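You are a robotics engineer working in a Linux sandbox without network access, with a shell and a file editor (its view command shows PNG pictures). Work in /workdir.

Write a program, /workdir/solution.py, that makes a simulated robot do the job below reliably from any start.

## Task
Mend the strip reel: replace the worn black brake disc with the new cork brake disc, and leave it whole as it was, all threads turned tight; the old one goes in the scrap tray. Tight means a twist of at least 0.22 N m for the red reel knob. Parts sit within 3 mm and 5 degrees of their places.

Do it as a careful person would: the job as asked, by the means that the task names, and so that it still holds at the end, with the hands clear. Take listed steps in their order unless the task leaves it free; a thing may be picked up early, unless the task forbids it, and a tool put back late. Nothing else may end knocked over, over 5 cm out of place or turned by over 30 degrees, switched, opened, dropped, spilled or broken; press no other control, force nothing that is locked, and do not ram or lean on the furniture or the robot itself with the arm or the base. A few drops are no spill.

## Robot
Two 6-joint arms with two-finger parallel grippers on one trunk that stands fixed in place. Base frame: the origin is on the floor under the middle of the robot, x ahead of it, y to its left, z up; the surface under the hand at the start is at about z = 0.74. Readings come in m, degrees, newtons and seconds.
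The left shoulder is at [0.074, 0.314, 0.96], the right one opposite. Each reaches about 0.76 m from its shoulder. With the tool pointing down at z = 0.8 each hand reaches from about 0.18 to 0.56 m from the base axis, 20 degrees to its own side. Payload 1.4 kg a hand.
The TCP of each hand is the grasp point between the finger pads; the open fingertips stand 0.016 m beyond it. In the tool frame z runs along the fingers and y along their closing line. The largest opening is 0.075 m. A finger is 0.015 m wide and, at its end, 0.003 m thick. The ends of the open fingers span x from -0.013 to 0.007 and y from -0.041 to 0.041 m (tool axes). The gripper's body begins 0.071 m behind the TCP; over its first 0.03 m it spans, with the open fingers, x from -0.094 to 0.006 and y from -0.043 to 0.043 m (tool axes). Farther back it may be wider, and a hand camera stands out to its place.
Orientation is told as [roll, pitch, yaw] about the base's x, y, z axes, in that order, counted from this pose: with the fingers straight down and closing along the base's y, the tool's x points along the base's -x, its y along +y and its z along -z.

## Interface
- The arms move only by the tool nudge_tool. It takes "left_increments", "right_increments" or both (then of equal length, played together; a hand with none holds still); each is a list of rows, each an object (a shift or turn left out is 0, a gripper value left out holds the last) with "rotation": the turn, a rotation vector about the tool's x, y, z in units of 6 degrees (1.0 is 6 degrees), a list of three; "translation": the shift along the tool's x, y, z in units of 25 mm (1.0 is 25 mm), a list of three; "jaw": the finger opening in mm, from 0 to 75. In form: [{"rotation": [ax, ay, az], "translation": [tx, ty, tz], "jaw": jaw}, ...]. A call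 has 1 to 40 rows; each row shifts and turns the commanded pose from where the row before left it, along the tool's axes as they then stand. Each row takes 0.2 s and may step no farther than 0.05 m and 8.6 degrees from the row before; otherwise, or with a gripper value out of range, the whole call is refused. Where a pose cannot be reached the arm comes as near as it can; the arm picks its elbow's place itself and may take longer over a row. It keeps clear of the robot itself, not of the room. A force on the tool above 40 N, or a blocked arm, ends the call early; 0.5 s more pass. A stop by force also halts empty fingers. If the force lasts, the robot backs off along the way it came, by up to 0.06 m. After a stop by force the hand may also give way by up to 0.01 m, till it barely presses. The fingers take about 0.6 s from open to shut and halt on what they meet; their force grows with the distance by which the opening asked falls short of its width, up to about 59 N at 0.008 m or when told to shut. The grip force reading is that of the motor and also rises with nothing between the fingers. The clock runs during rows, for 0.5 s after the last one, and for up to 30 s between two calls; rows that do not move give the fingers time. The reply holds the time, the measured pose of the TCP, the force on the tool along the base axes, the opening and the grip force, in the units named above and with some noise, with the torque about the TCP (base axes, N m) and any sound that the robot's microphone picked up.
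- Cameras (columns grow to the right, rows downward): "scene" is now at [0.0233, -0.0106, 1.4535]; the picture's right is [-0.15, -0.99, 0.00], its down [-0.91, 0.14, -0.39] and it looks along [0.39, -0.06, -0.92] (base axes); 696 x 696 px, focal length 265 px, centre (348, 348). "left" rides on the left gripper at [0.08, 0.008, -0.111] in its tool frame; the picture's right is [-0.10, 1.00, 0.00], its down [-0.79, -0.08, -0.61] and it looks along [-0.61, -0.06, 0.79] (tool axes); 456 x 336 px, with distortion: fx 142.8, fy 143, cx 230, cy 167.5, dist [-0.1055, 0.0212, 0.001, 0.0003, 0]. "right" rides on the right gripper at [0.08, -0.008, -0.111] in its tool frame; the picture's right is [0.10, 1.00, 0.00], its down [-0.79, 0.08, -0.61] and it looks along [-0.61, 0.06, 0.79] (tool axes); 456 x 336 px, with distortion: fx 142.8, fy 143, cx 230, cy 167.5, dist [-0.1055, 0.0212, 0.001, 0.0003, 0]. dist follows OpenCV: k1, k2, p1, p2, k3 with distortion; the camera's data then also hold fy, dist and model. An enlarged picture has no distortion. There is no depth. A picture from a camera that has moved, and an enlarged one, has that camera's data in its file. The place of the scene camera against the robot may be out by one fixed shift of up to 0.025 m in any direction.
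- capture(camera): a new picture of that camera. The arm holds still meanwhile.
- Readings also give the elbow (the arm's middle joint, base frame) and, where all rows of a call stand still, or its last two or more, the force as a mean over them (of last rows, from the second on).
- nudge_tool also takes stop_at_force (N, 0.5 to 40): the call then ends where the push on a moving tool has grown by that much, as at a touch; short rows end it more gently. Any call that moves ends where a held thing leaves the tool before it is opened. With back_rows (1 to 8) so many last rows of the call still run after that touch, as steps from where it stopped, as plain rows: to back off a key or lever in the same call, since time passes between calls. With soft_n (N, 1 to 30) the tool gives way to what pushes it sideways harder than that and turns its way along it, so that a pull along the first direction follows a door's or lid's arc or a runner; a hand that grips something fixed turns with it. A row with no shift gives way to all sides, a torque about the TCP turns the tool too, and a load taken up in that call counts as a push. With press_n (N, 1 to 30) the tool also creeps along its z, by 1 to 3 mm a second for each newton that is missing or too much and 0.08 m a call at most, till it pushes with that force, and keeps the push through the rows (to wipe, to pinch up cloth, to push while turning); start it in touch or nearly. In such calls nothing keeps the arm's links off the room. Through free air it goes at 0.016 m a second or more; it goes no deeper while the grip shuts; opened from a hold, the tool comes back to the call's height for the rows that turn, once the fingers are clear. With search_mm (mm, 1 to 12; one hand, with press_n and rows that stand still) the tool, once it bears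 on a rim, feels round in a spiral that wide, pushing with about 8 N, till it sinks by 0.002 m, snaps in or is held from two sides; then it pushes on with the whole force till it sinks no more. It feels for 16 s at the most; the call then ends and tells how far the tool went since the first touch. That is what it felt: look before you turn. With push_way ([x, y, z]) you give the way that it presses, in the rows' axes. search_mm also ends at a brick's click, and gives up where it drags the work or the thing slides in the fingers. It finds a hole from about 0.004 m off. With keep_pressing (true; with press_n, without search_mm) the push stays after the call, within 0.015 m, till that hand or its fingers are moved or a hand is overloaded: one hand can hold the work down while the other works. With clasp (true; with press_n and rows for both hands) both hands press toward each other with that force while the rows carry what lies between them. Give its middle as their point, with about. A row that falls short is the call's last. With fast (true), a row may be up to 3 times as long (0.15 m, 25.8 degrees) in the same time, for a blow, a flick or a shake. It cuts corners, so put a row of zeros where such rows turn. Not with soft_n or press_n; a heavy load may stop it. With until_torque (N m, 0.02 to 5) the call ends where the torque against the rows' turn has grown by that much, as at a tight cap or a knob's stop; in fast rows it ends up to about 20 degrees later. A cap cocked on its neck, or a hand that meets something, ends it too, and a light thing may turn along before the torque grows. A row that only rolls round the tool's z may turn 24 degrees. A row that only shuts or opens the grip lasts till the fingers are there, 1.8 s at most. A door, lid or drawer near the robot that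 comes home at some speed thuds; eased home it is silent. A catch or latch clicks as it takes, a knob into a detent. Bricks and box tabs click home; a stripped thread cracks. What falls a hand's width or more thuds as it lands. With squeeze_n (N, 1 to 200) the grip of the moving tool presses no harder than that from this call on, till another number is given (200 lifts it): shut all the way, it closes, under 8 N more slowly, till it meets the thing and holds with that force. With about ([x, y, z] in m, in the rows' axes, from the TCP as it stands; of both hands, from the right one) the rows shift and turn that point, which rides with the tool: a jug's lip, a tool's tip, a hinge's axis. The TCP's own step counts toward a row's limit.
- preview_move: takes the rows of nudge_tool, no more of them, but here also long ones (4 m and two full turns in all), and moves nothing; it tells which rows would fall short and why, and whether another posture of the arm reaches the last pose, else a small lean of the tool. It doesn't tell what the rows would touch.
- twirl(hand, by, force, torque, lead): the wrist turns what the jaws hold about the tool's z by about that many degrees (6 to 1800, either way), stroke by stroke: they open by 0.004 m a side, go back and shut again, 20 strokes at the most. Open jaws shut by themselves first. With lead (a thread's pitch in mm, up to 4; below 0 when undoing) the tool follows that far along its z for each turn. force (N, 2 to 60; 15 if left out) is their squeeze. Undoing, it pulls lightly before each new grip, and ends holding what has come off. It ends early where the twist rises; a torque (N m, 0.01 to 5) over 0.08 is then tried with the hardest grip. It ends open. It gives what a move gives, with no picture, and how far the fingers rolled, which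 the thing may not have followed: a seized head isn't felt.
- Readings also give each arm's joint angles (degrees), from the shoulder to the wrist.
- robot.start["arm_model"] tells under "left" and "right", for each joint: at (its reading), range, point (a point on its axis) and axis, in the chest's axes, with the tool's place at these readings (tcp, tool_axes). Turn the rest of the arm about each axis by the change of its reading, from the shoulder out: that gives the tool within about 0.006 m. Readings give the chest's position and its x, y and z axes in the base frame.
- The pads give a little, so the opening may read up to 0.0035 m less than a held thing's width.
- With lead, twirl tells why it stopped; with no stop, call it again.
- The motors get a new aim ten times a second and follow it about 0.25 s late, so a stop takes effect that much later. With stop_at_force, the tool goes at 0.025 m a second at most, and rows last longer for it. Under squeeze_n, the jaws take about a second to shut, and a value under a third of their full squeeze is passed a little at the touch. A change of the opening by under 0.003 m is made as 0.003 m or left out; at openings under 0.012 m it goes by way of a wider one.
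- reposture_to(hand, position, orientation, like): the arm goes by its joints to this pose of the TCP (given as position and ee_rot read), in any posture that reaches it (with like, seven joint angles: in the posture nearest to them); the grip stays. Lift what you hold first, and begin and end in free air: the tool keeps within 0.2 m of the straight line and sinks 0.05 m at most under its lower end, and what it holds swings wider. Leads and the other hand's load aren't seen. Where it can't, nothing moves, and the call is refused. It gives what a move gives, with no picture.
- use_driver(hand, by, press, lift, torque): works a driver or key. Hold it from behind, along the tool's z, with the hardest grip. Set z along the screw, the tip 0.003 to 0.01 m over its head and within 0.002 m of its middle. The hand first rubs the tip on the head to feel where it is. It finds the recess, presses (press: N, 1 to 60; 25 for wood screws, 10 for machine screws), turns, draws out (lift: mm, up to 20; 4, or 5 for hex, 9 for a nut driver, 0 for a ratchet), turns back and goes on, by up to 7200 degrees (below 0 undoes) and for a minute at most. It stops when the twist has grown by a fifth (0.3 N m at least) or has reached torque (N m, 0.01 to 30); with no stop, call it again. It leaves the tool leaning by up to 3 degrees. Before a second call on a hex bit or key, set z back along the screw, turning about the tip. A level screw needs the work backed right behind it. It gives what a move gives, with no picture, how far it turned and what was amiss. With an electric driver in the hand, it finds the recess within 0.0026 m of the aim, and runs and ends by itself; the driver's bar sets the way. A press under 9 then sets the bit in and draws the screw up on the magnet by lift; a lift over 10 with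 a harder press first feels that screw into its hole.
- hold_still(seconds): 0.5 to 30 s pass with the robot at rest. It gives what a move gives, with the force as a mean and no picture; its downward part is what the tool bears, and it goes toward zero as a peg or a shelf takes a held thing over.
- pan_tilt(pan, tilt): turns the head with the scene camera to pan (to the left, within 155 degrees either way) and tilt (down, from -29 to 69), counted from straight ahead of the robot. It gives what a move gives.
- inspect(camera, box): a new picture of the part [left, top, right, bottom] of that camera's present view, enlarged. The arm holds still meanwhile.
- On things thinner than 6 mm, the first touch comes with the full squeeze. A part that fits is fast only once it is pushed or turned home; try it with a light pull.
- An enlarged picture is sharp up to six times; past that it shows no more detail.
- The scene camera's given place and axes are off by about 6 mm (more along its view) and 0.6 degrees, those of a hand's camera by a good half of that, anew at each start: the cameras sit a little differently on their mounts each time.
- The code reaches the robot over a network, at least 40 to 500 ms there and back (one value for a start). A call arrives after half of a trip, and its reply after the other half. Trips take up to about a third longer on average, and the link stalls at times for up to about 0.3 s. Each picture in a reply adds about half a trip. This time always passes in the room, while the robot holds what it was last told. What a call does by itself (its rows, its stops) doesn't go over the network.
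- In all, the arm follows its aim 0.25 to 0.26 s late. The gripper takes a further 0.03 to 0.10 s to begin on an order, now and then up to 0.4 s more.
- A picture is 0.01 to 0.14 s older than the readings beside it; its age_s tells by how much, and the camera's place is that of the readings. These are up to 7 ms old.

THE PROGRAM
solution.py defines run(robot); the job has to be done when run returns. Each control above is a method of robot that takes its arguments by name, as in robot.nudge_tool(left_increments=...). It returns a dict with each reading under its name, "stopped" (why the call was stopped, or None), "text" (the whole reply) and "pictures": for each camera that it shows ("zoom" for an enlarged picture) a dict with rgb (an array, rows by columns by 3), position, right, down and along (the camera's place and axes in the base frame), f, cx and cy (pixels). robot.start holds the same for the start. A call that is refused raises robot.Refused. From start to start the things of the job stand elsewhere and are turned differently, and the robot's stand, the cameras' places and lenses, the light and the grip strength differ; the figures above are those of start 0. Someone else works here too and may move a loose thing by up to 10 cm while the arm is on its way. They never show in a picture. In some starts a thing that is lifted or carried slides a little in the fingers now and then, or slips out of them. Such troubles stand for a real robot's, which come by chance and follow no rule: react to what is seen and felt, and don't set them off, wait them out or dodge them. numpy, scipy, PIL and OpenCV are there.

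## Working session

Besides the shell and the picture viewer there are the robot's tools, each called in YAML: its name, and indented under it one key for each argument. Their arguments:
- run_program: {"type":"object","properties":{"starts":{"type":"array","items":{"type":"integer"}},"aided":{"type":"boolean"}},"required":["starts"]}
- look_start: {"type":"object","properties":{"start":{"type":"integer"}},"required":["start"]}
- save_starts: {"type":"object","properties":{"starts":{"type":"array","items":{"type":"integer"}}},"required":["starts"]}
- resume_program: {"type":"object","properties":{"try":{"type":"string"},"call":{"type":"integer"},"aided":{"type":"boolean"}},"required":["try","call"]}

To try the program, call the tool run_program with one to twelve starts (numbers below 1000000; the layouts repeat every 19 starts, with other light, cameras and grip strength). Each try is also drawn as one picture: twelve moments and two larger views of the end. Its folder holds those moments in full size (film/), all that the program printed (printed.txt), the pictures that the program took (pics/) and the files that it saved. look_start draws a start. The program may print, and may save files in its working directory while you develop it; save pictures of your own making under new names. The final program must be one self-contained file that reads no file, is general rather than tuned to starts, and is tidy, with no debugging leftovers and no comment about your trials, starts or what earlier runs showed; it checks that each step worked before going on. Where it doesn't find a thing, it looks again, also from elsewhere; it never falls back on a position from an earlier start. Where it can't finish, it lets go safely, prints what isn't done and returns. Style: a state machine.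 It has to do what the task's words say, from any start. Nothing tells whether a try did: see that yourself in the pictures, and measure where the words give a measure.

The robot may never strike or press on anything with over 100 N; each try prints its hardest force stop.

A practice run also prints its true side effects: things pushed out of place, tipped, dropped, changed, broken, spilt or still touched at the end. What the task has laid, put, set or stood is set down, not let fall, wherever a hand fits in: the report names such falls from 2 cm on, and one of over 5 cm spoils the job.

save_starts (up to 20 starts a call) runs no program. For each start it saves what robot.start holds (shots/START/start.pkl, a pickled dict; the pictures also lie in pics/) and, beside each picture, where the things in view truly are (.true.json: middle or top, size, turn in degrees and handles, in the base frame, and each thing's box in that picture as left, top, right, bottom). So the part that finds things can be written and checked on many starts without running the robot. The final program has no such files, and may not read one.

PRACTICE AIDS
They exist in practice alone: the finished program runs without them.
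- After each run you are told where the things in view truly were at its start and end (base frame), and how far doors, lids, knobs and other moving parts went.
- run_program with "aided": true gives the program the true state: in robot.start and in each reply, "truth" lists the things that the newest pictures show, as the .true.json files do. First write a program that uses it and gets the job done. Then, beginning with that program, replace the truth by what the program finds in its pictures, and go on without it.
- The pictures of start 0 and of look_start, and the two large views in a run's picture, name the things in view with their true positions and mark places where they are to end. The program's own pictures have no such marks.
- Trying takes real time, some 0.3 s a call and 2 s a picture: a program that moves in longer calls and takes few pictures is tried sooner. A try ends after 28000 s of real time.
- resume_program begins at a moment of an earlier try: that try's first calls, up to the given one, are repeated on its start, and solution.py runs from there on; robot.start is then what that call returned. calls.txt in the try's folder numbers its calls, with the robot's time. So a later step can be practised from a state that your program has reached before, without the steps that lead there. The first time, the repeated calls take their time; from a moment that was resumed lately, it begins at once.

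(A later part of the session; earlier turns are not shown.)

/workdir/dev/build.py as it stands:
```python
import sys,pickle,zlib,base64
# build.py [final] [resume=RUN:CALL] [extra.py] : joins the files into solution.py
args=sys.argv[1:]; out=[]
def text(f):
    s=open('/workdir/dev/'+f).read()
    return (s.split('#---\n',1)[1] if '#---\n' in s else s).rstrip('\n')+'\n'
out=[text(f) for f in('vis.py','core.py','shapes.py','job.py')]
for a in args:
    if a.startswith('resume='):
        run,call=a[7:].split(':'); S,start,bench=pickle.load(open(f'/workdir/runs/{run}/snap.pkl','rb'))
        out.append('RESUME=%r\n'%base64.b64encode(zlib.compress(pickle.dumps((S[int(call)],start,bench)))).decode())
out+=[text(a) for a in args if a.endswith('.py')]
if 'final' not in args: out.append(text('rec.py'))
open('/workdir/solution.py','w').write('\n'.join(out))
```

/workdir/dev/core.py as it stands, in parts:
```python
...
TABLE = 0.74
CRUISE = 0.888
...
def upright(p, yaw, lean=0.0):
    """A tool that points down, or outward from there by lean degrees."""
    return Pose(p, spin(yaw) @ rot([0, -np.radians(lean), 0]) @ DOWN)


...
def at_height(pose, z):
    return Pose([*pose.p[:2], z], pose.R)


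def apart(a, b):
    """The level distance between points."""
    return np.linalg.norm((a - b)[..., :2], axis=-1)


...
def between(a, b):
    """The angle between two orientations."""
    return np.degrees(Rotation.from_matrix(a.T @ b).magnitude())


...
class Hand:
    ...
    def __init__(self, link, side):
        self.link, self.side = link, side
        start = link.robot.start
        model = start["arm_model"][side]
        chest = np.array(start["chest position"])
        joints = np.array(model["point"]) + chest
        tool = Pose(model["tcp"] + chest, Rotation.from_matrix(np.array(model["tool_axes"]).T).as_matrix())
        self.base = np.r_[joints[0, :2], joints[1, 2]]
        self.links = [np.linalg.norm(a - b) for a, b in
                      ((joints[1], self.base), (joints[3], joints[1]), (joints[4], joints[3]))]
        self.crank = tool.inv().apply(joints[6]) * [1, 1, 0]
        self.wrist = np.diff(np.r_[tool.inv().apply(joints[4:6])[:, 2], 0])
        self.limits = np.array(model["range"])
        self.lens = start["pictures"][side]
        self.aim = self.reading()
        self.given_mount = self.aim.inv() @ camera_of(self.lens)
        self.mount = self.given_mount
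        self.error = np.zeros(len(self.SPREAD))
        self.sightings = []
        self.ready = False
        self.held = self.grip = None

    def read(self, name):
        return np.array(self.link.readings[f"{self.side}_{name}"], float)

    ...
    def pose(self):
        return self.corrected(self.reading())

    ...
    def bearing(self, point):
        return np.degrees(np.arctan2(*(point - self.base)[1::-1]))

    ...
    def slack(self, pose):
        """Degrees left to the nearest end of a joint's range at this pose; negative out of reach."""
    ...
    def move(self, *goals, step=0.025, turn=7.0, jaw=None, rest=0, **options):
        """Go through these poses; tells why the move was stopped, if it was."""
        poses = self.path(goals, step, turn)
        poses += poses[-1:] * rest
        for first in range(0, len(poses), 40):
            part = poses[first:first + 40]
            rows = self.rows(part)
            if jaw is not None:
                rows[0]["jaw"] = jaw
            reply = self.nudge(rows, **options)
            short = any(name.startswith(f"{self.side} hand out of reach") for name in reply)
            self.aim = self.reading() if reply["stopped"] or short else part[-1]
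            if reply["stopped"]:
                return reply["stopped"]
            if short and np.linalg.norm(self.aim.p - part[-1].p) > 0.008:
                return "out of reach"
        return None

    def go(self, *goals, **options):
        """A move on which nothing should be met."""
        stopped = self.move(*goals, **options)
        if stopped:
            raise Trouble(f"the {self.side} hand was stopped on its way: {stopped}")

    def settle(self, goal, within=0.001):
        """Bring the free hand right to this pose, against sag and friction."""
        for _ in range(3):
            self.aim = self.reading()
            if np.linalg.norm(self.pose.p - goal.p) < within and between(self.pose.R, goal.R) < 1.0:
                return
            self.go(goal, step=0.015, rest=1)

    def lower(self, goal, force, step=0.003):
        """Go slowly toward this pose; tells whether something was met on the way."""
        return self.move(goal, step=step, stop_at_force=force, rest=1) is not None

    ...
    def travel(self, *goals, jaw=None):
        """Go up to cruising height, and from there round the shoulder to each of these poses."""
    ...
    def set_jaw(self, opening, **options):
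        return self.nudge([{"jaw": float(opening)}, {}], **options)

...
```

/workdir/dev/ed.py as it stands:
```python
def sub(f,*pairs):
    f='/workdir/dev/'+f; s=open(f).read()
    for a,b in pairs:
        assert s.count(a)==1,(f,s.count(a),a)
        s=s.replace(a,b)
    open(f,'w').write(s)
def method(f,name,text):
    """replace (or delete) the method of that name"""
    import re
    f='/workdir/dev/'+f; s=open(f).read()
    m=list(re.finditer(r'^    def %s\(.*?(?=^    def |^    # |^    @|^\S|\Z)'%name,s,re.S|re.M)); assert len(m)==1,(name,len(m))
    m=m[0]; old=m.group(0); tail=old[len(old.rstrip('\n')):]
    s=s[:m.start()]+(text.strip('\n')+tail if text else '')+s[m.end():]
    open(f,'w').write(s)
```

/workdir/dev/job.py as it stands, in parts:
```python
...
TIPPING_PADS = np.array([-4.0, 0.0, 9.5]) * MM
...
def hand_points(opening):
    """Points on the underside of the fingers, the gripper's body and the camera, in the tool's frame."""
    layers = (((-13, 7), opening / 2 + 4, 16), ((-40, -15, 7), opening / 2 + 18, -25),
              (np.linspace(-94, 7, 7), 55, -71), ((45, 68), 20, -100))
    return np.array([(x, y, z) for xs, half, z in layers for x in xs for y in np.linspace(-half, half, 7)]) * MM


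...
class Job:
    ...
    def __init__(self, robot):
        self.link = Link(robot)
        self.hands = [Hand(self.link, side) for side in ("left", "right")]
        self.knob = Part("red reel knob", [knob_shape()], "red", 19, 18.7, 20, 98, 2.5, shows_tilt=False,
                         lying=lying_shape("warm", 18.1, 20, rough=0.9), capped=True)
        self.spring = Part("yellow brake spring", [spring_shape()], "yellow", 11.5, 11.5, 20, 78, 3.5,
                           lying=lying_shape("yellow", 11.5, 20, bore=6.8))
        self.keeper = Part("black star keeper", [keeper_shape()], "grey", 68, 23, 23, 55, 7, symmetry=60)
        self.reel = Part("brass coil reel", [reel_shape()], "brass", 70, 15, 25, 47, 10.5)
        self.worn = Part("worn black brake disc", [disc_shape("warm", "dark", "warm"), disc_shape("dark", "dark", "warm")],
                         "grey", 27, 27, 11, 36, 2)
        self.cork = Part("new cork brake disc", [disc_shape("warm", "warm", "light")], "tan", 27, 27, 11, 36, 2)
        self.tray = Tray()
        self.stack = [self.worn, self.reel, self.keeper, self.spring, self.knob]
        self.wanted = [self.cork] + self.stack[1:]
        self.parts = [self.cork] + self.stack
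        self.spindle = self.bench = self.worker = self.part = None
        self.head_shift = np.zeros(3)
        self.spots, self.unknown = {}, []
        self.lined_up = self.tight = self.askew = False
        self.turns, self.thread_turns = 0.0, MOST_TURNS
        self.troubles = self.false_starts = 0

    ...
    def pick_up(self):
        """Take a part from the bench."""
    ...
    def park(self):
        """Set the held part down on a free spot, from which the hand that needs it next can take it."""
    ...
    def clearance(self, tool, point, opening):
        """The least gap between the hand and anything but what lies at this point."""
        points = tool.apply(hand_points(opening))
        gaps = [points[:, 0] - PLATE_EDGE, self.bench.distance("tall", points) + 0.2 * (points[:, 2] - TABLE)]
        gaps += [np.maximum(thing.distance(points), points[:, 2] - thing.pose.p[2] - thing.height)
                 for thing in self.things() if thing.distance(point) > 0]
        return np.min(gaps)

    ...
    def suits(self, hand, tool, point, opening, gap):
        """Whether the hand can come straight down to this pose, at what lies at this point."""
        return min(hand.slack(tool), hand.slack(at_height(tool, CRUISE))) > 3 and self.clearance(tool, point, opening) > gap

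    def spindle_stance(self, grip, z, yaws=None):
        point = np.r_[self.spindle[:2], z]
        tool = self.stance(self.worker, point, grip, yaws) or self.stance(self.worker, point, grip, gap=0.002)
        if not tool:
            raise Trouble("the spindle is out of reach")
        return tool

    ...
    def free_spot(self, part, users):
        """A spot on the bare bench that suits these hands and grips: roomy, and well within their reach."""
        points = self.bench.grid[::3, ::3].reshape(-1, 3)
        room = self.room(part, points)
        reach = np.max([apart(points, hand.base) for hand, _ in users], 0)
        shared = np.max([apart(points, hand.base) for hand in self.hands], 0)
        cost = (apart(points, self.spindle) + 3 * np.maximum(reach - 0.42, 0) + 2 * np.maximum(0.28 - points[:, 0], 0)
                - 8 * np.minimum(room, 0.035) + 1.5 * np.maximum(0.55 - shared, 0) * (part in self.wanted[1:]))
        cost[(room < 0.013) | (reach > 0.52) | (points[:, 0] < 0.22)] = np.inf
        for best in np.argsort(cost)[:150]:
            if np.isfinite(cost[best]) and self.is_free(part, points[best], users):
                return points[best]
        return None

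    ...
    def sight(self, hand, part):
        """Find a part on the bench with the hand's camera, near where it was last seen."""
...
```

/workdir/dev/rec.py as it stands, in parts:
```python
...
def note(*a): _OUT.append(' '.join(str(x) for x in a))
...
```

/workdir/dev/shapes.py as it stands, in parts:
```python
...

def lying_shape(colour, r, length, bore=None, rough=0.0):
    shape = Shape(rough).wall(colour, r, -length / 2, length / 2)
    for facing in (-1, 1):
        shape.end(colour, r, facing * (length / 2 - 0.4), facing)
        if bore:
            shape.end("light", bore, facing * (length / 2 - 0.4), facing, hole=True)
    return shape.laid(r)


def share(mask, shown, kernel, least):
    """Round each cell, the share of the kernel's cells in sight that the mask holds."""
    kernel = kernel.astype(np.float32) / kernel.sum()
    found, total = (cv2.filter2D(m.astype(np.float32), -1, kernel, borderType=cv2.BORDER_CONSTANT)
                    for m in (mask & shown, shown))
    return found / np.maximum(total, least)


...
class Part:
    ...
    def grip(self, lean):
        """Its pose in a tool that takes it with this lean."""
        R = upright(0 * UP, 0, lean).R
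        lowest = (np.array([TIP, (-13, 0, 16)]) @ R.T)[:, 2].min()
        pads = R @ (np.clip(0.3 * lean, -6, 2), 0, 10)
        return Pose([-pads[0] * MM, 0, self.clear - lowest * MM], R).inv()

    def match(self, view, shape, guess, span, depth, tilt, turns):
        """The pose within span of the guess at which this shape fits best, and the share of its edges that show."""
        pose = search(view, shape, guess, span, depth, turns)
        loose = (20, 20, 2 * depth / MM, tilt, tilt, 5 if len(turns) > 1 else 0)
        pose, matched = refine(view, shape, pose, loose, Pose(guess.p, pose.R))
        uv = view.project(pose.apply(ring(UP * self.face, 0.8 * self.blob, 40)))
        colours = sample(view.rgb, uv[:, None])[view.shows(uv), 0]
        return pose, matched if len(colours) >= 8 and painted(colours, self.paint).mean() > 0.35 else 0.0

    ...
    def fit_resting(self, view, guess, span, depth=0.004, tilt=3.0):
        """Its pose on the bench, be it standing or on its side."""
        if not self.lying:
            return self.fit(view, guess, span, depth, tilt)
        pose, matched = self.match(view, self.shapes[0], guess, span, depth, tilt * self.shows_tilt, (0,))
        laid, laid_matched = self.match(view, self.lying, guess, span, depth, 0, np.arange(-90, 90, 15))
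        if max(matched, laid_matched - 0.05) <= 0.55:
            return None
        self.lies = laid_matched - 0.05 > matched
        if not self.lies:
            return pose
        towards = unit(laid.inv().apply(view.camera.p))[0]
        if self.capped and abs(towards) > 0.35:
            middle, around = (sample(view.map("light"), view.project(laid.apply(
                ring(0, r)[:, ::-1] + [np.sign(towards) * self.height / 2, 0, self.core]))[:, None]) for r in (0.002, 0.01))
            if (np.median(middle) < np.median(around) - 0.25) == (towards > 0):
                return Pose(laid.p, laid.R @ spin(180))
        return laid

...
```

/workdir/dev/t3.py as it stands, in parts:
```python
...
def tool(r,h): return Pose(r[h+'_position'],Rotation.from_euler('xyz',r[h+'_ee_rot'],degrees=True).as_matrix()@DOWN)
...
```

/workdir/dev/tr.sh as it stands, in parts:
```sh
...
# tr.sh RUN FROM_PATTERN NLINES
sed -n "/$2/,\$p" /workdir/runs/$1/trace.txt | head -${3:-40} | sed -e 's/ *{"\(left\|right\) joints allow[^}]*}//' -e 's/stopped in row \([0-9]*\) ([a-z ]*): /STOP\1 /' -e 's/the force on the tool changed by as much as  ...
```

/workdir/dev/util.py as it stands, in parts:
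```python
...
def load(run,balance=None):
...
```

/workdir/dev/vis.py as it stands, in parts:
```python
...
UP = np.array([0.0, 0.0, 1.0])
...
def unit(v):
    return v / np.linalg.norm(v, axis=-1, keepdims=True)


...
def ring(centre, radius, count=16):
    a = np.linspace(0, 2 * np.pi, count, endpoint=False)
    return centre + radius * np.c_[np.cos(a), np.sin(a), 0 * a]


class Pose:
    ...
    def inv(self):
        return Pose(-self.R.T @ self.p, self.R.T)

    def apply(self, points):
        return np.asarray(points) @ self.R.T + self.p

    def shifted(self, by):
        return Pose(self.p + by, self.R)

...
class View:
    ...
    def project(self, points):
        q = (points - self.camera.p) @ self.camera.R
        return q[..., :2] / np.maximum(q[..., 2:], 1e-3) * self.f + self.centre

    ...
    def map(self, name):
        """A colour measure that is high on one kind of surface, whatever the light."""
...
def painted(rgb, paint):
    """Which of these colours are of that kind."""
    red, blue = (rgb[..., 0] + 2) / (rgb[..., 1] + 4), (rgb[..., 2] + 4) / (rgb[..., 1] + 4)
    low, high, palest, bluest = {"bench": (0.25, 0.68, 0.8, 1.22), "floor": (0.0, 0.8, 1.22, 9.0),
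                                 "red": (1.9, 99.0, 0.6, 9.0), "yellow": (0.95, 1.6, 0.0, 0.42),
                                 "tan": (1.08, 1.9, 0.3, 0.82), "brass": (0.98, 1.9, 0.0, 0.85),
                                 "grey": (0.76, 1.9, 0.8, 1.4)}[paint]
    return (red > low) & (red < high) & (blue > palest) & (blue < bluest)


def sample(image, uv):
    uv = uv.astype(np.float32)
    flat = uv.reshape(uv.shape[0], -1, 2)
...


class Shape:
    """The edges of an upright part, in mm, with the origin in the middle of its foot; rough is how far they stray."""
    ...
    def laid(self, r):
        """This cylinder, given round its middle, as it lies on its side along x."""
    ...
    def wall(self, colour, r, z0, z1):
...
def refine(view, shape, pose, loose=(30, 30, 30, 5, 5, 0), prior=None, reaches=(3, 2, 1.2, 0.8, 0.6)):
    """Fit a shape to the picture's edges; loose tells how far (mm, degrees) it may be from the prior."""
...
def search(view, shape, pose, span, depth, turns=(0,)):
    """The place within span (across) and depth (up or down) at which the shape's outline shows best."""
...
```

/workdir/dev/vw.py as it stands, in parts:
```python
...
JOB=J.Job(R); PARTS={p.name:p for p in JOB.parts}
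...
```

```bash
cd /workdir/dev; cat > x3.py <<'E'
def lay(job,part,turn,a=-28,b=42):
    hand=job.worker; yaw=hand.bearing(part.pose.p)+turn
    hand.travel(upright([*part.pose.p[:2],CRUISE],yaw),jaw=part.opening); job.sight(hand,part)
    T=lambda z,lean: upright(part.pose.p+UP*z,yaw,lean)@Pose(-TIPPING_PADS)
    hand.go(T(.06,0)); hand.go(T(.04,a),rest=1); hand.settle(T(.04,a)); hand.lower(T(.013,a),5); hand.set_jaw(0,squeeze_n=30)
    hand.go(T(.05,a),T(.05,0),T(.05,b),rest=1); hand.lower(T(.005,b),4); hand.set_jaw(part.opening); hand.go(T(.08,b)); hand.go(T(.1,0))
    part.place='lost'
def experiment(job):
    for part,turn in ((job.spring,70),(job.spring,-40),(job.knob,60),(job.knob,-70)):
        note('LAY',part.name,turn)
        try: lay(job,part,turn)
        except Trouble as e: print('lay',e); job.worker.set_jaw(75); continue
        state=job.choose
        for _ in range(24):
            try: state=state()
            except Trouble as e: print(e); state=job.recover
            if state is None or state.__name__=='take_off': break
E
grep "^==" ../runs/015_start57/trace.txt | sed -n 6,10p; python3 build.py resume=015_start57:$(grep "^== take_off keeper" ../runs/015_start57/trace.txt | awk '{print $5}') x3.py
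```

```text
== seek knob call 119 t279
== take_off spring call 123 t287
== park spring call 134 t303
== take_off keeper call 142 t317
== park keeper call 153 t335
```

```bash
cd /workdir/dev; C=$(grep "^== take_off keeper" ../runs/015_start58/trace.txt | awk '{print $5}'); echo $C; python3 build.py resume=015_start58:$C x3.py
```

```text
141
```

resume_program:
  try: "015_start58"
  call: 141

```text
start 58: the program ran to its end; ended at 550 s after 147 calls; force stops 0; side effects: none; picture: runs/019_start58/film.png
truly, at the start (base frame, m): new cork brake disc middle [0.473, -0.183, 0.745], turned -26.0 degrees; brass coil reel middle [0.427, 0.13, 0.799], turned -90.0 degrees; black star keeper middle [0.427, 0.13, 0.806], turned -90.0 degrees; yellow brake spring middle [0.427, 0.13, 0.828], turned -90.0 degrees; red reel knob middle [0.427, 0.13, 0.848], turned -90.0 degrees; scrap tray top [0.311, -0.014, 0.744], turned 46.0 degrees; scrap tray middle [0.311, -0.014, 0.752], turned 46.0 degrees
truly, at the end (base frame, m): new cork brake disc middle [0.473, -0.183, 0.745], turned -26.0 degrees; brass coil reel middle [0.427, 0.13, 0.799], turned -90.0 degrees; black star keeper middle [0.427, 0.13, 0.806], turned -90.0 degrees; yellow brake spring middle [0.352, 0.424, 0.75], turned -174.0 degrees; red reel knob middle [0.288, 0.348, 0.759], turned 124.0 degrees; scrap tray top [0.311, -0.014, 0.744], turned 46.0 degrees; white plug middle [0.251, -0.542, 0.747], turned 0.0 degrees; yellow plug middle [0.335, -0.542, 0.747], turned 0.0 degrees; scrap tray middle [0.311, -0.014, 0.752], turned 46.0 degrees; strip reel leaflet middle [0.638, 0.166, 0.873], turned -97.0 degrees
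the left hand was stopped on its way: out of reach
the left hand was stopped on its way: out of reach
the left hand was stopped on its way: out of reach
the left hand was stopped on its way: out of reach
the left hand was stopped on its way: out of reach
the left hand was stopped on its way: out of reach
the left hand was stopped on its way: out of reach
calls 147 t 550 cpu 26
```

```bash
cd /workdir/dev; grep -v "^   #" ../runs/019_start58/trace.txt | sed -e 's/  */ /g' -e 's/ tilt \[[^]]*\]//' | cut -c1-110 | head -70
```

```text
LAY yellow brake spring 70
 fit v0 spring [341.4 429.1 739. ] d [ 0.6 0.8 -1. ] yaw 50 
== seek spring call 12 t328
 fit v1 spring NONE 
 fit v1 spring NONE 
 fit v2 spring NONE 
 fit v2 spring NONE 
 fit v3 spring [344.3 425.4 728.8] d [ 4.4 5.8 -11.2] yaw 91 LIES
== stand_up spring call 22 t339
 fit v4 spring [343.8 424.2 736.6] d [-0.5 -1.3 -3.4] yaw 93 LIES
 fit v5 spring [344.5 423.7 735.8] d [ 0.6 -0.5 -4.2] yaw 94 LIES
 fit v6 spring NONE LIES
 fit v8 spring [344. 425.1 735.5] d [ 1.1 0.9 -4.5] yaw 94 LIES
 fit v9 spring [344.2 423.7 736.9] d [ 0.1 -1.4 -3.1] yaw 94 LIES
== park spring call 38 t365
 fit v10 spring [342.8 428. 740.9] d [ 2.3 -1.1 0.9] yaw -15 
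LAY yellow brake spring -40
 fit v11 spring [345.6 430.3 739.1] d [ 2.8 2.3 -0.9] yaw -15 
== seek spring call 57 t401
 fit v12 spring NONE 
 fit v12 spring NONE 
 fit v12 spring NONE 
 fit v13 spring NONE 
 fit v13 spring NONE 
 fit v14 spring NONE 
 fit v14 spring NONE 
 fit v14 spring NONE 
 fit v15 spring [342.7 429.4 748.9] d [-1.5 0.7 8.9] yaw -14 LIES
== stand_up spring call 69 t414
 fit v16 spring [342.2 431.8 740.1] d [-0.5 2.4 0.1] yaw -15 LIES
 fit v17 spring [341.5 430.1 739. ] d [-0.7 -1.8 -1. ] yaw -15 LIES
 fit v18 spring NONE LIES
 fit v20 spring [342.6 431.5 739.9] d [-1.4 0.9 -0.1] yaw -15 LIES
 fit v21 spring [342.2 431.5 740.3] d [-0.4 0. 0.3] yaw -15 LIES
== park spring call 88 t444
 fit v22 spring [344.5 427.5 740.7] d [ 4.1 -0.7 0.7] yaw -16 
LAY red reel knob 60
 fit v23 knob [281.6 354.1 740.5] d [0.3 0.6 0.5] yaw 14 
== seek knob call 107 t482
 fit v24 knob [292.7 355.1 731.1] d [ 3.8 1.7 -8.9] yaw 14 
LAY red reel knob -70
 fit v25 knob [288.7 349.1 734.8] d [-4. -6. -5.2] yaw 76 LIES
== seek knob call 122 t513
 fit v26 knob [283.9 351.8 732. ] d [-1.5 -2. -8. ] yaw -146 LIES
== stand_up knob call 126 t521
 fit v27 knob [281.3 352.9 738.3] d [-2.6 1.2 -1.7] yaw -148 LIES
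!! the left hand was stopped on its way: out of reach
== recover knob call 129 t526
== stand_up knob call 129 t526
 fit v28 knob [281.1 353.6 737.9] d [-0.2 0.6 -2.1] yaw -148 LIES
!! the left hand was stopped on its way: out of reach
== recover knob call 132 t530
== stand_up knob call 132 t530
 fit v29 knob [281.7 352.4 737.9] d [ 0.6 -1.2 -2.1] yaw -149 LIES
!! the left hand was stopped on its way: out of reach
== recover knob call 135 t534
== stand_up knob call 135 t534
 fit v30 knob [281.1 353.4 737.9] d [-0.6 1. -2.1] yaw -148 LIES
!! the left hand was stopped on its way: out of reach
== recover knob call 138 t538
== stand_up knob call 138 t538
 fit v31 knob [281.4 352.5 738.1] d [ 0.3 -0.9 -1.9] yaw -149 LIES
!! the left hand was stopped on its way: out of reach
== recover knob call 141 t542
== stand_up knob call 141 t542
 fit v32 knob [281.8 352.7 737.6] d [ 0.4 0.2 -2.4] yaw -149 LIES
!! the left hand was stopped on its way: out of reach
== recover knob call 144 t546
== stand_up knob call 144 t546
 fit v33 knob [281.6 352.6 738. ] d [-0.2 -0.1 -2. ] yaw -149 LIES
```

```bash
cd /workdir/dev; grep "#12[6-9] \|#13[0-2] " ../runs/019_start58/trace.txt | cut -c1-420 | head -3; python3 - <<'E'
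import pickle
log,_=pickle.load(open('/workdir/runs/019_start58/log.pkl','rb'))
for n in (126,128): print(log[n][2]['left_joint angles'],log[n][2]['left_ee_rot'])
E
python3 vw.py 019_start58:1,6,18,24,25,27,28,26
```

```text
   #127 t524 l n12  p [276.9 347.1 887.8] yaw 33.5 F [0.9, 0.0, 0.0] Tz 0.0 w 55.6 0.0  
   #129 t526 l n5  p [275.2 347.5 819.9] yaw 33.7 F [0.6, -0.8, 0.3] Tz -0.01 w 55.6 0.1  {'left hand out of reach, approached as far as the arm can': "row 4 (row 4: the arm would meet the robot's body; short by 0.016 m and 0.0 degrees)"}
   #130 t528 l n6  p [274.7 349.  887.9] yaw 32.3 F [-0.4, -0.5, -0.2] Tz 0.0 w 55.6 0.0  
[-6.2, -29.0, 0.0, 150.5, 26.4, 103.9, 27.6] [-4.6, -34.5, 39.3]
[-6.4, -17.7, 0.0, 162.4, 3.1, 103.9, 27.6] [-4.7, -34.6, 39.5]
```

View /workdir/v/a.png

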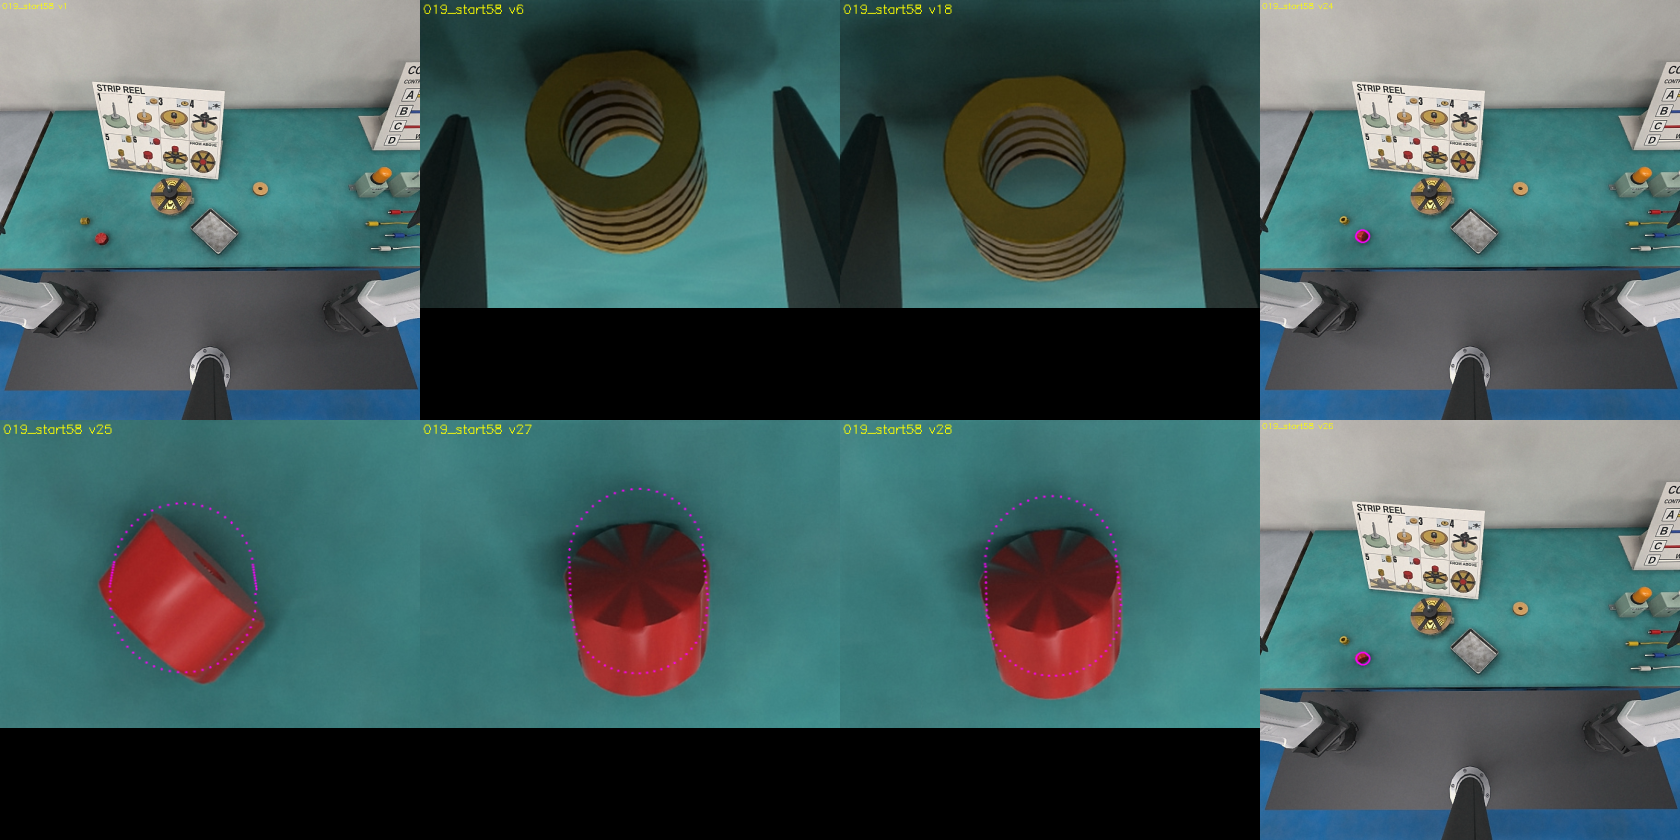

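```bash
cd /workdir/dev; cat > t30.py <<'E'
from vw import *
from job import *
log,V=load('019_start58')
for i in (1,2,3,5,6,9,12,13,14,18,21):
    v=V[i]
    name,p,g=v.fits[0]; part=PARTS[name]; g=Pose(*g)
    pose=search(v,part.lying,g,.015,.004,np.arange(-90,90,15)); pose,m=refine(v,part.lying,pose,(20,20,8,0,0,5),Pose(g.p,pose.R))
    uv=v.project(pose.apply(ring(UP*part.face,.8*part.blob,40))); c=sample(v.rgb,uv[:,None])[:,0]
    print(i,v.name,'m %.2f paint %.2f'%(m,painted(c,'yellow').mean()),np.median(c,0),'up %.2f'%part.match(v,part.shapes[0],g,.015,.004,1,(0,))[1])
E
python3 t30.py
```

```text
1 scene m 0.70 paint 0.17 [124.58 120.53  87.82] up 0.47
2 scene m 0.70 paint 0.28 [139.45 123.42  63.56] up 0.00
3 scene m 0.87 paint 0.57 [150.04 131.89  55.14] up 0.38
5 left m 0.72 paint 0.80 [79.78 69.67 22.02] up 0.38
6 left m 0.45 paint 0.25 [73.71 76.66 50.16] up 0.00
9 left m 0.75 paint 0.97 [193.35 158.74  42.13] up 0.37
12 scene m 0.77 paint 0.33 [153.56 134.81  64.18] up 0.49
13 scene m 0.78 paint 0.23 [150.59 133.58  69.58] up 0.00
14 scene m 0.83 paint 0.35 [174.73 152.01  75.85] up 0.57
18 left m 0.49 paint 0.28 [71.98 67.88 51.11] up 0.00
21 left m 0.94 paint 1.00 [166.37 138.3   38.44] up 0.37
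```

```bash
cd /workdir/dev; python3 - <<'E'
from ed import *
method('vis.py','end','''
    def end(self, colour, r, z):
        """The part of a cylinder's outline that its end at this distance from its middle makes."""
        def points(eye):
            out = ring(0, 1, 40)
            out = out[(out @ eye > r) != (eye[2] / z > 1)]
            return out * r + UP * z, np.cross(UP, out), out + UP * np.sign(z)
        self.edges.append((colour, points))
        return self
''')
sub('vis.py',('"yellow": (0.95, 1.6, 0.0, 0.42)','"yellow": (0.95, 1.6, 0.0, 0.62)'))
s=open('shapes.py').read(); a=s.index('def lying_shape'); b=s.index('def share(mask')
s=s[:a]+'''def lying_shape(r, half, rough=0.0):
    return Shape(rough).wall("warm", r, -half, half).end("warm", r, -half).end("warm", r, half).laid(r)


'''+s[b:]; open('shapes.py','w').write(s)
sub('job.py',('lying_shape("warm", 18.1, 20, rough=0.9)','lying_shape(18.1, 9.6, rough=0.9)'),
(""", 20, 78, 3.5,
                           lying=lying_shape("yellow", 11.5, 20, bore=6.8))""",""", 20, 78, 3.5,
                           lying=lying_shape(11.5, 9.7, rough=0.4))"""),
("((45, 68), 20, -100))","((45, 68), 20, -100), ((100,), 20, -125), ((-80, -10), 35, -240))"),
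("the gripper's body and the camera, in","the gripper's body, the camera and the wrist, in"),
("0.28 - points[:, 0]","0.31 - points[:, 0]"),
("""        return min(hand.slack(tool), hand.slack(at_height(tool, CRUISE))) > 3 and self.clearance(tool, point, opening) > gap
""","""        return (min(hand.slack(tool), hand.slack(at_height(tool, CRUISE))) > 3 and self.clearance(tool, point, opening) > gap
                and not any(apart(tool.p, pose.p) < 0.015 and between(tool.R, pose.R) < 14 for pose in hand.unreached))
"""))
sub('core.py',("self.sightings = []","self.sightings, self.unreached = [], []"),
("""> 0.008:
                return "out of reach\"""","""> 0.008:
                self.unreached.append(goals[-1])
                return "out of reach\""""))
E
cat > t31.py <<'E'
from vw import *
from job import *
import os
R={}
for run in sorted(os.listdir('../runs')):
    if not run.startswith(('015','019')): continue
    log,V=load(run)
    for i,v in enumerate(V):
        if not v.fits or (run.endswith('64') and i>70): continue
        name,p,g=v.fits[-1]; part=PARTS[name]
        if not part.lying or g[0][2]>.745: continue
        g=Pose(*g)
        m1=part.match(v,part.shapes[0],g,.015,.004,2*part.shows_tilt,(0,))[1]; m2=part.match(v,part.lying,g,.015,.004,0,np.arange(-90,90,15))[1]
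        if run[:3]=='019' and i<28 or run.endswith('64') and i in(14,15,16,17,61): print(run[-2:],i,name.split()[-1][0],v.name[0],'%.2f/%.2f'%(m1,m2),end=' | ')
        elif run[:3]=='015' and not run.endswith('64'): R.setdefault(name,[]).append((m1,m2,m1-m2))
for k,a in R.items(): print(k,np.percentile(a,[0,50,100],axis=0))
E
python3 t31.py
```

```text
64 14 s s 0.00/0.86 | 64 15 s s 0.58/0.81 | 64 16 s s 0.60/0.81 | 64 17 s l 0.54/0.72 | 64 61 s l 0.25/0.95 | 58 0 s l 0.95/0.29 | 58 1 s s 0.49/1.00 | 58 2 s s 0.50/0.97 | 58 3 s s 0.41/1.00 | 58 4 s l 0.36/0.98 | 58 5 s l 0.32/0.93 | 58 6 s l 0.00/0.81 | 58 8 s l 0.62/0.95 | 58 9 s l 0.37/0.98 | 58 10 s l 0.97/0.29 | 58 11 s l 0.98/0.36 | 58 12 s s 0.00/0.83 | 58 13 s s 0.54/0.62 | 58 14 s s 0.00/0.69 | 58 15 s l 0.41/0.83 | 58 16 s l 0.38/0.98 | 58 17 s l 0.32/0.95 | 58 18 s l 0.00/0.00 | 58 20 s l 0.65/1.00 | 58 21 s l 0.39/1.00 | 58 22 s l 0.96/0.31 | 58 23 k l 0.90/0.41 | 58 24 k s 0.90/1.00 | 58 25 k l 0.31/0.86 | 58 26 k s 0.76/1.00 | 58 27 k l 0.75/0.95 | red reel knob [[0.88 0.4  0.11]
 [0.94 0.54 0.38]
 [1.   0.81 0.52]]
yellow brake spring [[0.89 0.26 0.3 ]
 [0.94 0.41 0.51]
 [0.99 0.6  0.71]]
```

```bash
cd /workdir/dev; python3 - <<'E'
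from ed import *
sub('shapes.py',("""        pose, matched = refine(view, shape, pose, loose, Pose(guess.p, pose.R))
""","""        pose, matched = refine(view, shape, pose, loose, Pose(guess.p, pose.R))
        if shape is self.lying:
            return pose, matched
"""))
s=open('x3.py').read(); s=s[:s.index('def experiment')]+'''def experiment(job):
    job.part=job.knob; job.pick_up(); job.spots[job.knob]=np.array([.41,.33,TABLE]); job.park()
    for part,turn,a,b in ((job.knob,20,42,-28),(job.knob,-60,-28,42),(job.knob,70,42,-28)):
        note('LAY',part.name,turn)
        try: lay(job,part,turn,a,b)
        except Trouble as e: print('lay',e); job.worker.set_jaw(75); continue
        h=job.worker
        if turn==20:
            for y in (-90,-50,-10,30,70):
                h.travel(upright([*part.pose.p[:2],CRUISE],y)); job.sight(h,part)
        state=job.choose
        for _ in range(16):
            try: state=state()
            except Trouble as e: print(e); state=job.recover
            if state is None or state.__name__=='take_off': break
'''
open('x3.py','w').write(s)
E
python3 build.py resume=015_start58:141 x3.py
```

```text
(no output)
```

resume_program:
  try: "015_start58"
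  call: 141

```text
start 58: the program ran to its end; ended at 410 s after 67 calls; force stops 0; side effects: none; picture: runs/020_start58/film.png
truly, at the start (base frame, m): new cork brake disc middle [0.473, -0.183, 0.745], turned -26.0 degrees; brass coil reel middle [0.427, 0.13, 0.799], turned -90.0 degrees; black star keeper middle [0.427, 0.13, 0.806], turned -90.0 degrees; yellow brake spring middle [0.427, 0.13, 0.828], turned -90.0 degrees; red reel knob middle [0.427, 0.13, 0.848], turned -90.0 degrees; scrap tray top [0.311, -0.014, 0.744], turned 46.0 degrees; scrap tray middle [0.311, -0.014, 0.752], turned 46.0 degrees
truly, at the end (base frame, m): new cork brake disc middle [0.473, -0.183, 0.745], turned -26.0 degrees; brass coil reel middle [0.427, 0.13, 0.799], turned -90.0 degrees; black star keeper middle [0.427, 0.13, 0.806], turned -90.0 degrees; yellow brake spring middle [0.346, 0.424, 0.75], turned -44.0 degrees; red reel knob middle [0.296, 0.358, 0.75], turned 3.0 degrees; scrap tray top [0.311, -0.014, 0.744], turned 46.0 degrees; white plug middle [0.251, -0.542, 0.747], turned 0.0 degrees; yellow plug middle [0.335, -0.542, 0.747], turned 0.0 degrees; scrap tray middle [0.311, -0.014, 0.752], turned 46.0 degrees; strip reel leaflet middle [0.638, 0.166, 0.873], turned -97.0 degrees
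lay the left hand was stopped on its way: out of reach
lay the left hand was stopped on its way: out of reach
calls 67 t 410 cpu 10
```

```bash
cd /workdir/dev; grep -v "^   #" ../runs/020_start58/trace.txt | sed -e 's/  */ /g' -e 's/ d \[.*tilt \[[^]]*\]//' | cut -c1-90 | head -60 | tr '\n' ';'
```

```text
== pick_up knob call 0 t303; fit v0 knob [279.9 354. 741.9] yaw 14 ; fit v1 knob [280.1 353.1 741.1] yaw 14 ; fit v2 knob [280.4 352.9 740.1] yaw 14 ; fit v3 knob [280.4 352.6 869.5] yaw 14 ;== park knob call 12 t321; fit v4 knob [296. 366.9 775.1] yaw 16 ; fit v5 knob [295. 369.3 741. ] yaw 16 ;LAY red reel knob 20; fit v6 knob [296.2 369.7 739.9] yaw 16 ;LAY red reel knob -60;LAY red reel knob 70; fit v7 knob [297.1 369.8 738.1] yaw 16 ;== seek knob call 44 t371; fit v8 knob [295.3 368.5 737.5] yaw 88 LIES;== stand_up knob call 48 t378; fit v9 knob [296.2 370.1 739.7] yaw 87 LIES; fit v10 knob [295.9 370.1 742.5] yaw 87 LIES; fit v11 knob [296.5 369. 742.5] yaw 86 LIES;== park knob call 60 t398; fit v12 knob [288.1 359.1 738.5] yaw 56 ;
```

```bash
cd /workdir/dev; python3 vw.py 020_start58:9,10,11,12
```

```text
(no output)
```

View /workdir/v/a.png

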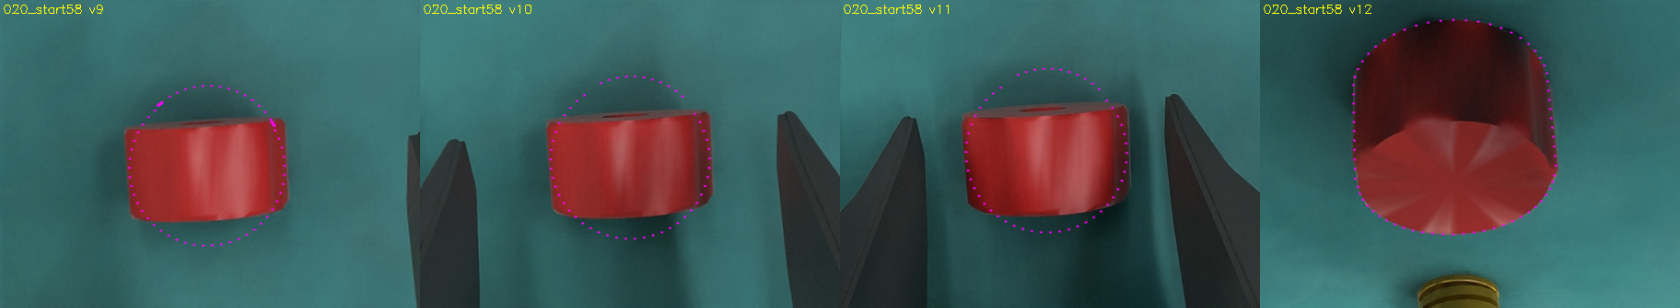

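```bash
cd /workdir/dev; cat > t32.py <<'E'
from vw import *
from job import *
k=JOB.knob
for run,idx in (('019_start58',(24,25,26,27,29,33)),('020_start58',(8,9,10,11))):
    log,V=load(run)
    for i in idx:
        v=V[i]; g=Pose(*v.fits[-1][2]); laid,m=k.match(v,k.lying,g,.015,.004,0,np.arange(-90,90,15))
        t=unit(laid.inv().apply(v.camera.p))[0]
        f=lambda name:[np.median(sample(v.map(name),v.project(laid.apply(ring(0,r)[:,::-1]+[np.sign(t)*k.height/2,0,k.core]))[:,None])) for r in (.001,.002,.003,.004,.005,.007,.01,.014)]
        print(run[:3],i,v.name,'towards %.2f'%t,'light',np.round(f('light'),2),'warm',np.round(f('warm'),2))
E
python3 t32.py
```

```text
019 24 scene towards -0.47 light [4.54 4.54 4.54 4.54 4.54 4.54 4.51 4.42] warm [1.47 1.44 1.41 1.39 1.4  1.43 1.43 1.22]
019 25 left towards 0.24 light [4.72 4.7  4.67 4.65 4.64 4.6  4.6  4.62] warm [1.13 1.15 1.   0.79 0.62 0.48 0.46 0.46]
019 26 scene towards -0.46 light [4.44 4.45 4.44 4.44 4.43 4.43 4.43 4.37] warm [1.44 1.41 1.38 1.37 1.37 1.37 1.31 1.19]
019 27 left towards 0.59 light [4.43 4.42 4.41 4.41 4.42 4.43 4.42 4.44] warm [1.22 1.24 1.21 1.22 1.23 1.21 1.26 1.23]
019 29 left towards 0.60 light [4.36 4.37 4.37 4.34 4.36 4.36 4.37 4.36] warm [1.27 1.25 1.25 1.22 1.23 1.19 1.23 1.22]
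019 33 left towards 0.60 light [4.39 4.4  4.39 4.38 4.39 4.38 4.39 4.39] warm [1.25 1.26 1.26 1.23 1.24 1.22 1.22 1.23]
020 8 scene towards -0.44 light [4.12 4.15 4.21 4.28 4.39 4.5  4.51 4.44] warm [1.65 1.59 1.52 1.44 1.35 1.25 1.25 1.12]
020 9 left towards -0.09 light [4.74 4.73 4.72 4.72 4.69 4.68 4.7  4.79] warm [0.63 0.62 0.62 0.65 0.63 0.67 0.74 0.7 ]
020 10 left towards -0.11 light [4.8  4.78 4.72 4.68 4.67 4.64 4.63 4.65] warm [1.22 1.14 1.05 0.83 0.66 0.34 0.27 0.28]
020 11 left towards -0.13 light [4.82 4.81 4.78 4.69 4.66 4.6  4.57 4.57] warm [1.47 1.4  1.27 0.98 0.63 0.34 0.27 0.24]
```

```bash
cd /workdir/dev; python3 - <<'E'
from ed import *
sub('shapes.py',("abs(towards) > 0.35","abs(towards) > 0.2"),('sample(view.map("light"), view.project(laid','sample(view.map("warm"), view.project(laid'),
("np.median(middle) < np.median(around) - 0.25","np.median(middle) > np.median(around) + 0.15"))
E
cat > x4.py <<'E'
def experiment(job):
    align=job.align; n=[0]
    def off(tool):
        place=align(tool); h=job.worker; n[0]+=1; a=n[0]*2.0
        place=place.shifted(np.array([np.cos(a),np.sin(a),0])*0.0042); note('OFFSET'); h.settle(place@h.grip.inv(),within=.0007); return place
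    job.align=off
    state=job.choose
    while state:
        try: state=state()
        except Trouble as e: print(e); state=job.recover
E
C=$(grep "^== put_on" ../runs/015_start58/trace.txt | awk '{print $5}'|head -1); echo $C; python3 build.py resume=015_start58:$C x4.py
```

```text
250
```

resume_program:
  try: "015_start58"
  call: 250

```text
start 58: the program ran to its end; ended at 883 s after 204 calls; force stops 0; side effects: none; picture: runs/021_start58/film.png
truly, at the start (base frame, m): new cork brake disc middle [0.473, -0.183, 0.745], turned -26.0 degrees; brass coil reel middle [0.427, 0.13, 0.799], turned -90.0 degrees; black star keeper middle [0.427, 0.13, 0.806], turned -90.0 degrees; yellow brake spring middle [0.427, 0.13, 0.828], turned -90.0 degrees; red reel knob middle [0.427, 0.13, 0.848], turned -90.0 degrees; scrap tray top [0.311, -0.014, 0.744], turned 46.0 degrees; scrap tray middle [0.311, -0.014, 0.752], turned 46.0 degrees
truly, at the end (base frame, m): brass coil reel middle [0.427, 0.13, 0.799], turned -92.0 degrees; black star keeper middle [0.427, 0.13, 0.806], turned -91.0 degrees; yellow brake spring middle [0.427, 0.131, 0.828], turned -93.0 degrees; red reel knob middle [0.427, 0.13, 0.848], turned 1.0 degrees; worn black brake disc middle [0.308, -0.016, 0.749], turned -120.0 degrees; scrap tray top [0.311, -0.014, 0.744], turned 46.0 degrees; white plug middle [0.251, -0.542, 0.747], turned 0.0 degrees; yellow plug middle [0.335, -0.542, 0.747], turned 0.0 degrees
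Done: the cork disc is in, the knob is tight and the worn disc lies in the tray.
calls 204 t 883 cpu 14
```

```bash
cd /workdir/dev; grep -A9 "^OFFSET" ../runs/021_start58/trace.txt | grep -v "^--\|fit v\|spindle v" | sed -e 's/ *{"\(left\|right\) joints allow[^}]*}//' -e 's/stopped in row \([0-9]*\) ([a-z ]*): /STOP\1 /' -e 's/the force on the tool changed by as much as was asked.*/force/' -e 's/  */ /g' -e 's/ t[0-9]* l / /' -e 's/ Tz [-0-9.]*//' | cut -c1-210 | head -60
```

```text
OFFSET
 #7 n2 p [418.3 134.9 869. ] yaw -25.1 F [0.7, -0.7, -0.6] w 52.9 27.8 
 #8 n2 p [418.6 134.6 869.9] yaw -25.1 F [-0.1, 0.5, -1.1] w 52.9 27.3 
 #9 n29 {'stop_at_force': 7} p [421.1 133.7 791.9] yaw -25.0 F [0.1, -1.6, 4.1] w 52.9 27.3 
 #10 n2 p [420.6 135.7 789.8] yaw -24.5 F [0.4, 0.5, -0.4] w 71.8 0.1 
 #11 n6 p [419.6 137.1 834.6] yaw -24.5 F [-2.0, -0.3, 0.0] w 71.8 0.0 
 #12 n5 p [422. 130.5 888.4] yaw -25.2 F [-2.3, 0.9, -0.7] w 71.8 0.0 
== pick_up reel call 14 t493
OFFSET
 #34 n2 p [419.7 128.6 880.8] yaw -24.9 F [1.7, -0.2, -3.7] w 27.6 30.3 
 #35 n2 p [419.9 127.4 882. ] yaw -25.1 F [0.9, 0.8, -4.0] w 27.6 30.4 
 #36 n2 p [419.5 127.8 881.7] yaw -24.8 F [0.1, 0.2, -4.2] w 27.6 30.5 
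 #37 n26 {'stop_at_force': 7} p [422. 130.2 815.6] yaw -25.0 F [0.2, 0.0, 0.2] w 27.6 30.2 STOP25 force
 #38 n2 p [421. 130.4 815.2] yaw -25.0 F [0.7, -0.2, -0.4] w 47.5 0.1 
 #39 n6 p [422. 130.1 859.3] yaw -25.0 F [-0.3, 0.0, -0.6] w 47.5 0.1 
 #40 n4 p [421.6 130.6 889.5] yaw -24.7 F [-1.6, 0.1, -0.2] w 47.5 0.0 
OFFSET
 #58 n2 p [425.2 128.4 877.3] yaw -25.1 F [-0.7, 0.3, -0.4] w 44.1 29.3 
 #59 n2 p [426.5 129.5 877.4] yaw -24.9 F [-1.7, -0.5, -0.4] w 44.1 29.2 
 #60 n2 p [426.3 129.2 877.2] yaw -25.0 F [-0.5, -0.2, -0.5] w 44.1 28.8 
 #61 n23 {'stop_at_force': 7} p [422.6 130.4 818.1] yaw -25.0 F [-1.3, 0.6, -0.5] w 43.9 29.1 STOP23 force
 #62 n2 p [423.2 129.5 817.4] yaw -25.1 F [-0.2, -0.5, 0.5] w 64.0 0.0 
 #63 n6 p [423. 130.2 861.3] yaw -25.1 F [1.3, -0.5, -1.1] w 64.0 0.0 
 #64 n4 p [420.7 131. 888.5] yaw -24.9 F [2.7, -0.9, -0.3] w 64.0 0.1 
OFFSET
 #82 n2 p [423.3 135.9 870.7] yaw -25.0 F [2.5, -1.3, -0.6] w 20.8 26.9 
 #83 n2 p [422.4 135.9 872.4] yaw -25.1 F [2.7, -1.4, -0.6] w 20.8 26.7 
 #84 n15 {'stop_at_force': 7} p [422.8 132.5 837.3] yaw -25.0 F [-0.6, 0.0, -0.4] w 20.8 27.1 STOP15 force
 #85 n2 p [422.8 132.4 836.9] yaw -25.0 F [-0.5, -0.4, 1.1] w 40.8 0.0 
 #86 n6 p [422.4 132.3 879. ] yaw -25.1 F [0.9, -1.3, 0.5] w 40.8 0.1 
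 #87 n3 p [423.1 131. 890.1] yaw -25.2 F [-0.1, 0.4, -0.2] w 40.8 0.1 
== pick_up knob call 89 t597
OFFSET
 #108 n2 p [418.8 129.1 871.7] yaw 65.2 F [1.2, -1.0, 0.4] w 36.7 28.5 
 #109 n2 p [419.8 129.3 873.1] yaw 65.2 F [-0.4, 0.8, -0.2] w 36.7 28.2 
 #110 n11 {'stop_at_force': 4} p [419.6 129.5 868.6] yaw 64.9 F [0.4, 0.1, 0.4] w 36.7 28.3 STOP7 force
 #111 n1 p [419.6 129. 868.5] yaw 64.9 F [-0.1, -0.6, 2.4] w 36.7 27.9 
 #112 n25 {'until_torque': 0.15} p [421.8 129.7 865.9] yaw -114.5 F [0.9, 0.3, 0.1] w 36.7 28.1 
 #113 n1 p [421.7 129.8 866.2] yaw -114.5 F [1.6, 0.5, -2.7] w 36.7 28.1 
 #114 n2 p [421.3 130. 866.9] yaw -114.5 F [0.8, 3.0, -10.3] w 36.7 28.0 
 #115 n1 p [421.9 129.8 866.1] yaw -114.6 F [1.3, 0.3, -1.6] w 36.7 27.8 
== screw_down knob call 115 t636
```

```bash
cd /workdir/dev; sed -i 's/\*0.0042)/*(0.0075 if n[0]<6 else 0.005))/' x4.py; python3 build.py resume=015_start58:250 x4.py
```

```text
(no output)
```

resume_program:
  try: "015_start58"
  call: 250

```text
start 58: the program ran to its end; ended at 832 s after 206 calls; force stops 0; side effects: none; picture: runs/022_start58/film.png
truly, at the start (base frame, m): new cork brake disc middle [0.473, -0.183, 0.745], turned -26.0 degrees; brass coil reel middle [0.427, 0.13, 0.799], turned -90.0 degrees; black star keeper middle [0.427, 0.13, 0.806], turned -90.0 degrees; yellow brake spring middle [0.427, 0.13, 0.828], turned -90.0 degrees; red reel knob middle [0.427, 0.13, 0.848], turned -90.0 degrees; scrap tray top [0.311, -0.014, 0.744], turned 46.0 degrees; scrap tray middle [0.311, -0.014, 0.752], turned 46.0 degrees
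truly, at the end (base frame, m): new cork brake disc middle [0.427, 0.131, 0.781], turned 49.0 degrees; brass coil reel middle [0.427, 0.131, 0.799], turned -92.0 degrees; black star keeper middle [0.427, 0.129, 0.806], turned -96.0 degrees; yellow brake spring middle [0.427, 0.129, 0.828], turned -94.0 degrees; red reel knob middle [0.473, 0.329, 0.759], turned 94.0 degrees; worn black brake disc middle [0.308, -0.016, 0.749], turned -120.0 degrees; scrap tray top [0.311, -0.014, 0.744], turned 46.0 degrees; white plug middle [0.251, -0.542, 0.747], turned 0.0 degrees; yellow plug middle [0.335, -0.542, 0.747], turned 0.0 degrees
the new cork brake disc does not go down the spindle
the black star keeper does not go down the spindle
the fingers have not got the red reel knob
the fingers have not got the red reel knob
the fingers have not got the red reel knob
the fingers have not got the red reel knob
the fingers have not got the red reel knob
the fingers have not got the red reel knob
the fingers have not got the red reel knob
the fingers have not got the red reel knob
the fingers have not got the red reel knob
the fingers have not got the red reel knob
the fingers have not got the red reel knob
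the fingers have not got the red reel knob
the fingers have not got the red reel knob
the fingers have not got the red reel knob
Not done: the knob is not turned tight.
calls 206 t 832 cpu 15
```

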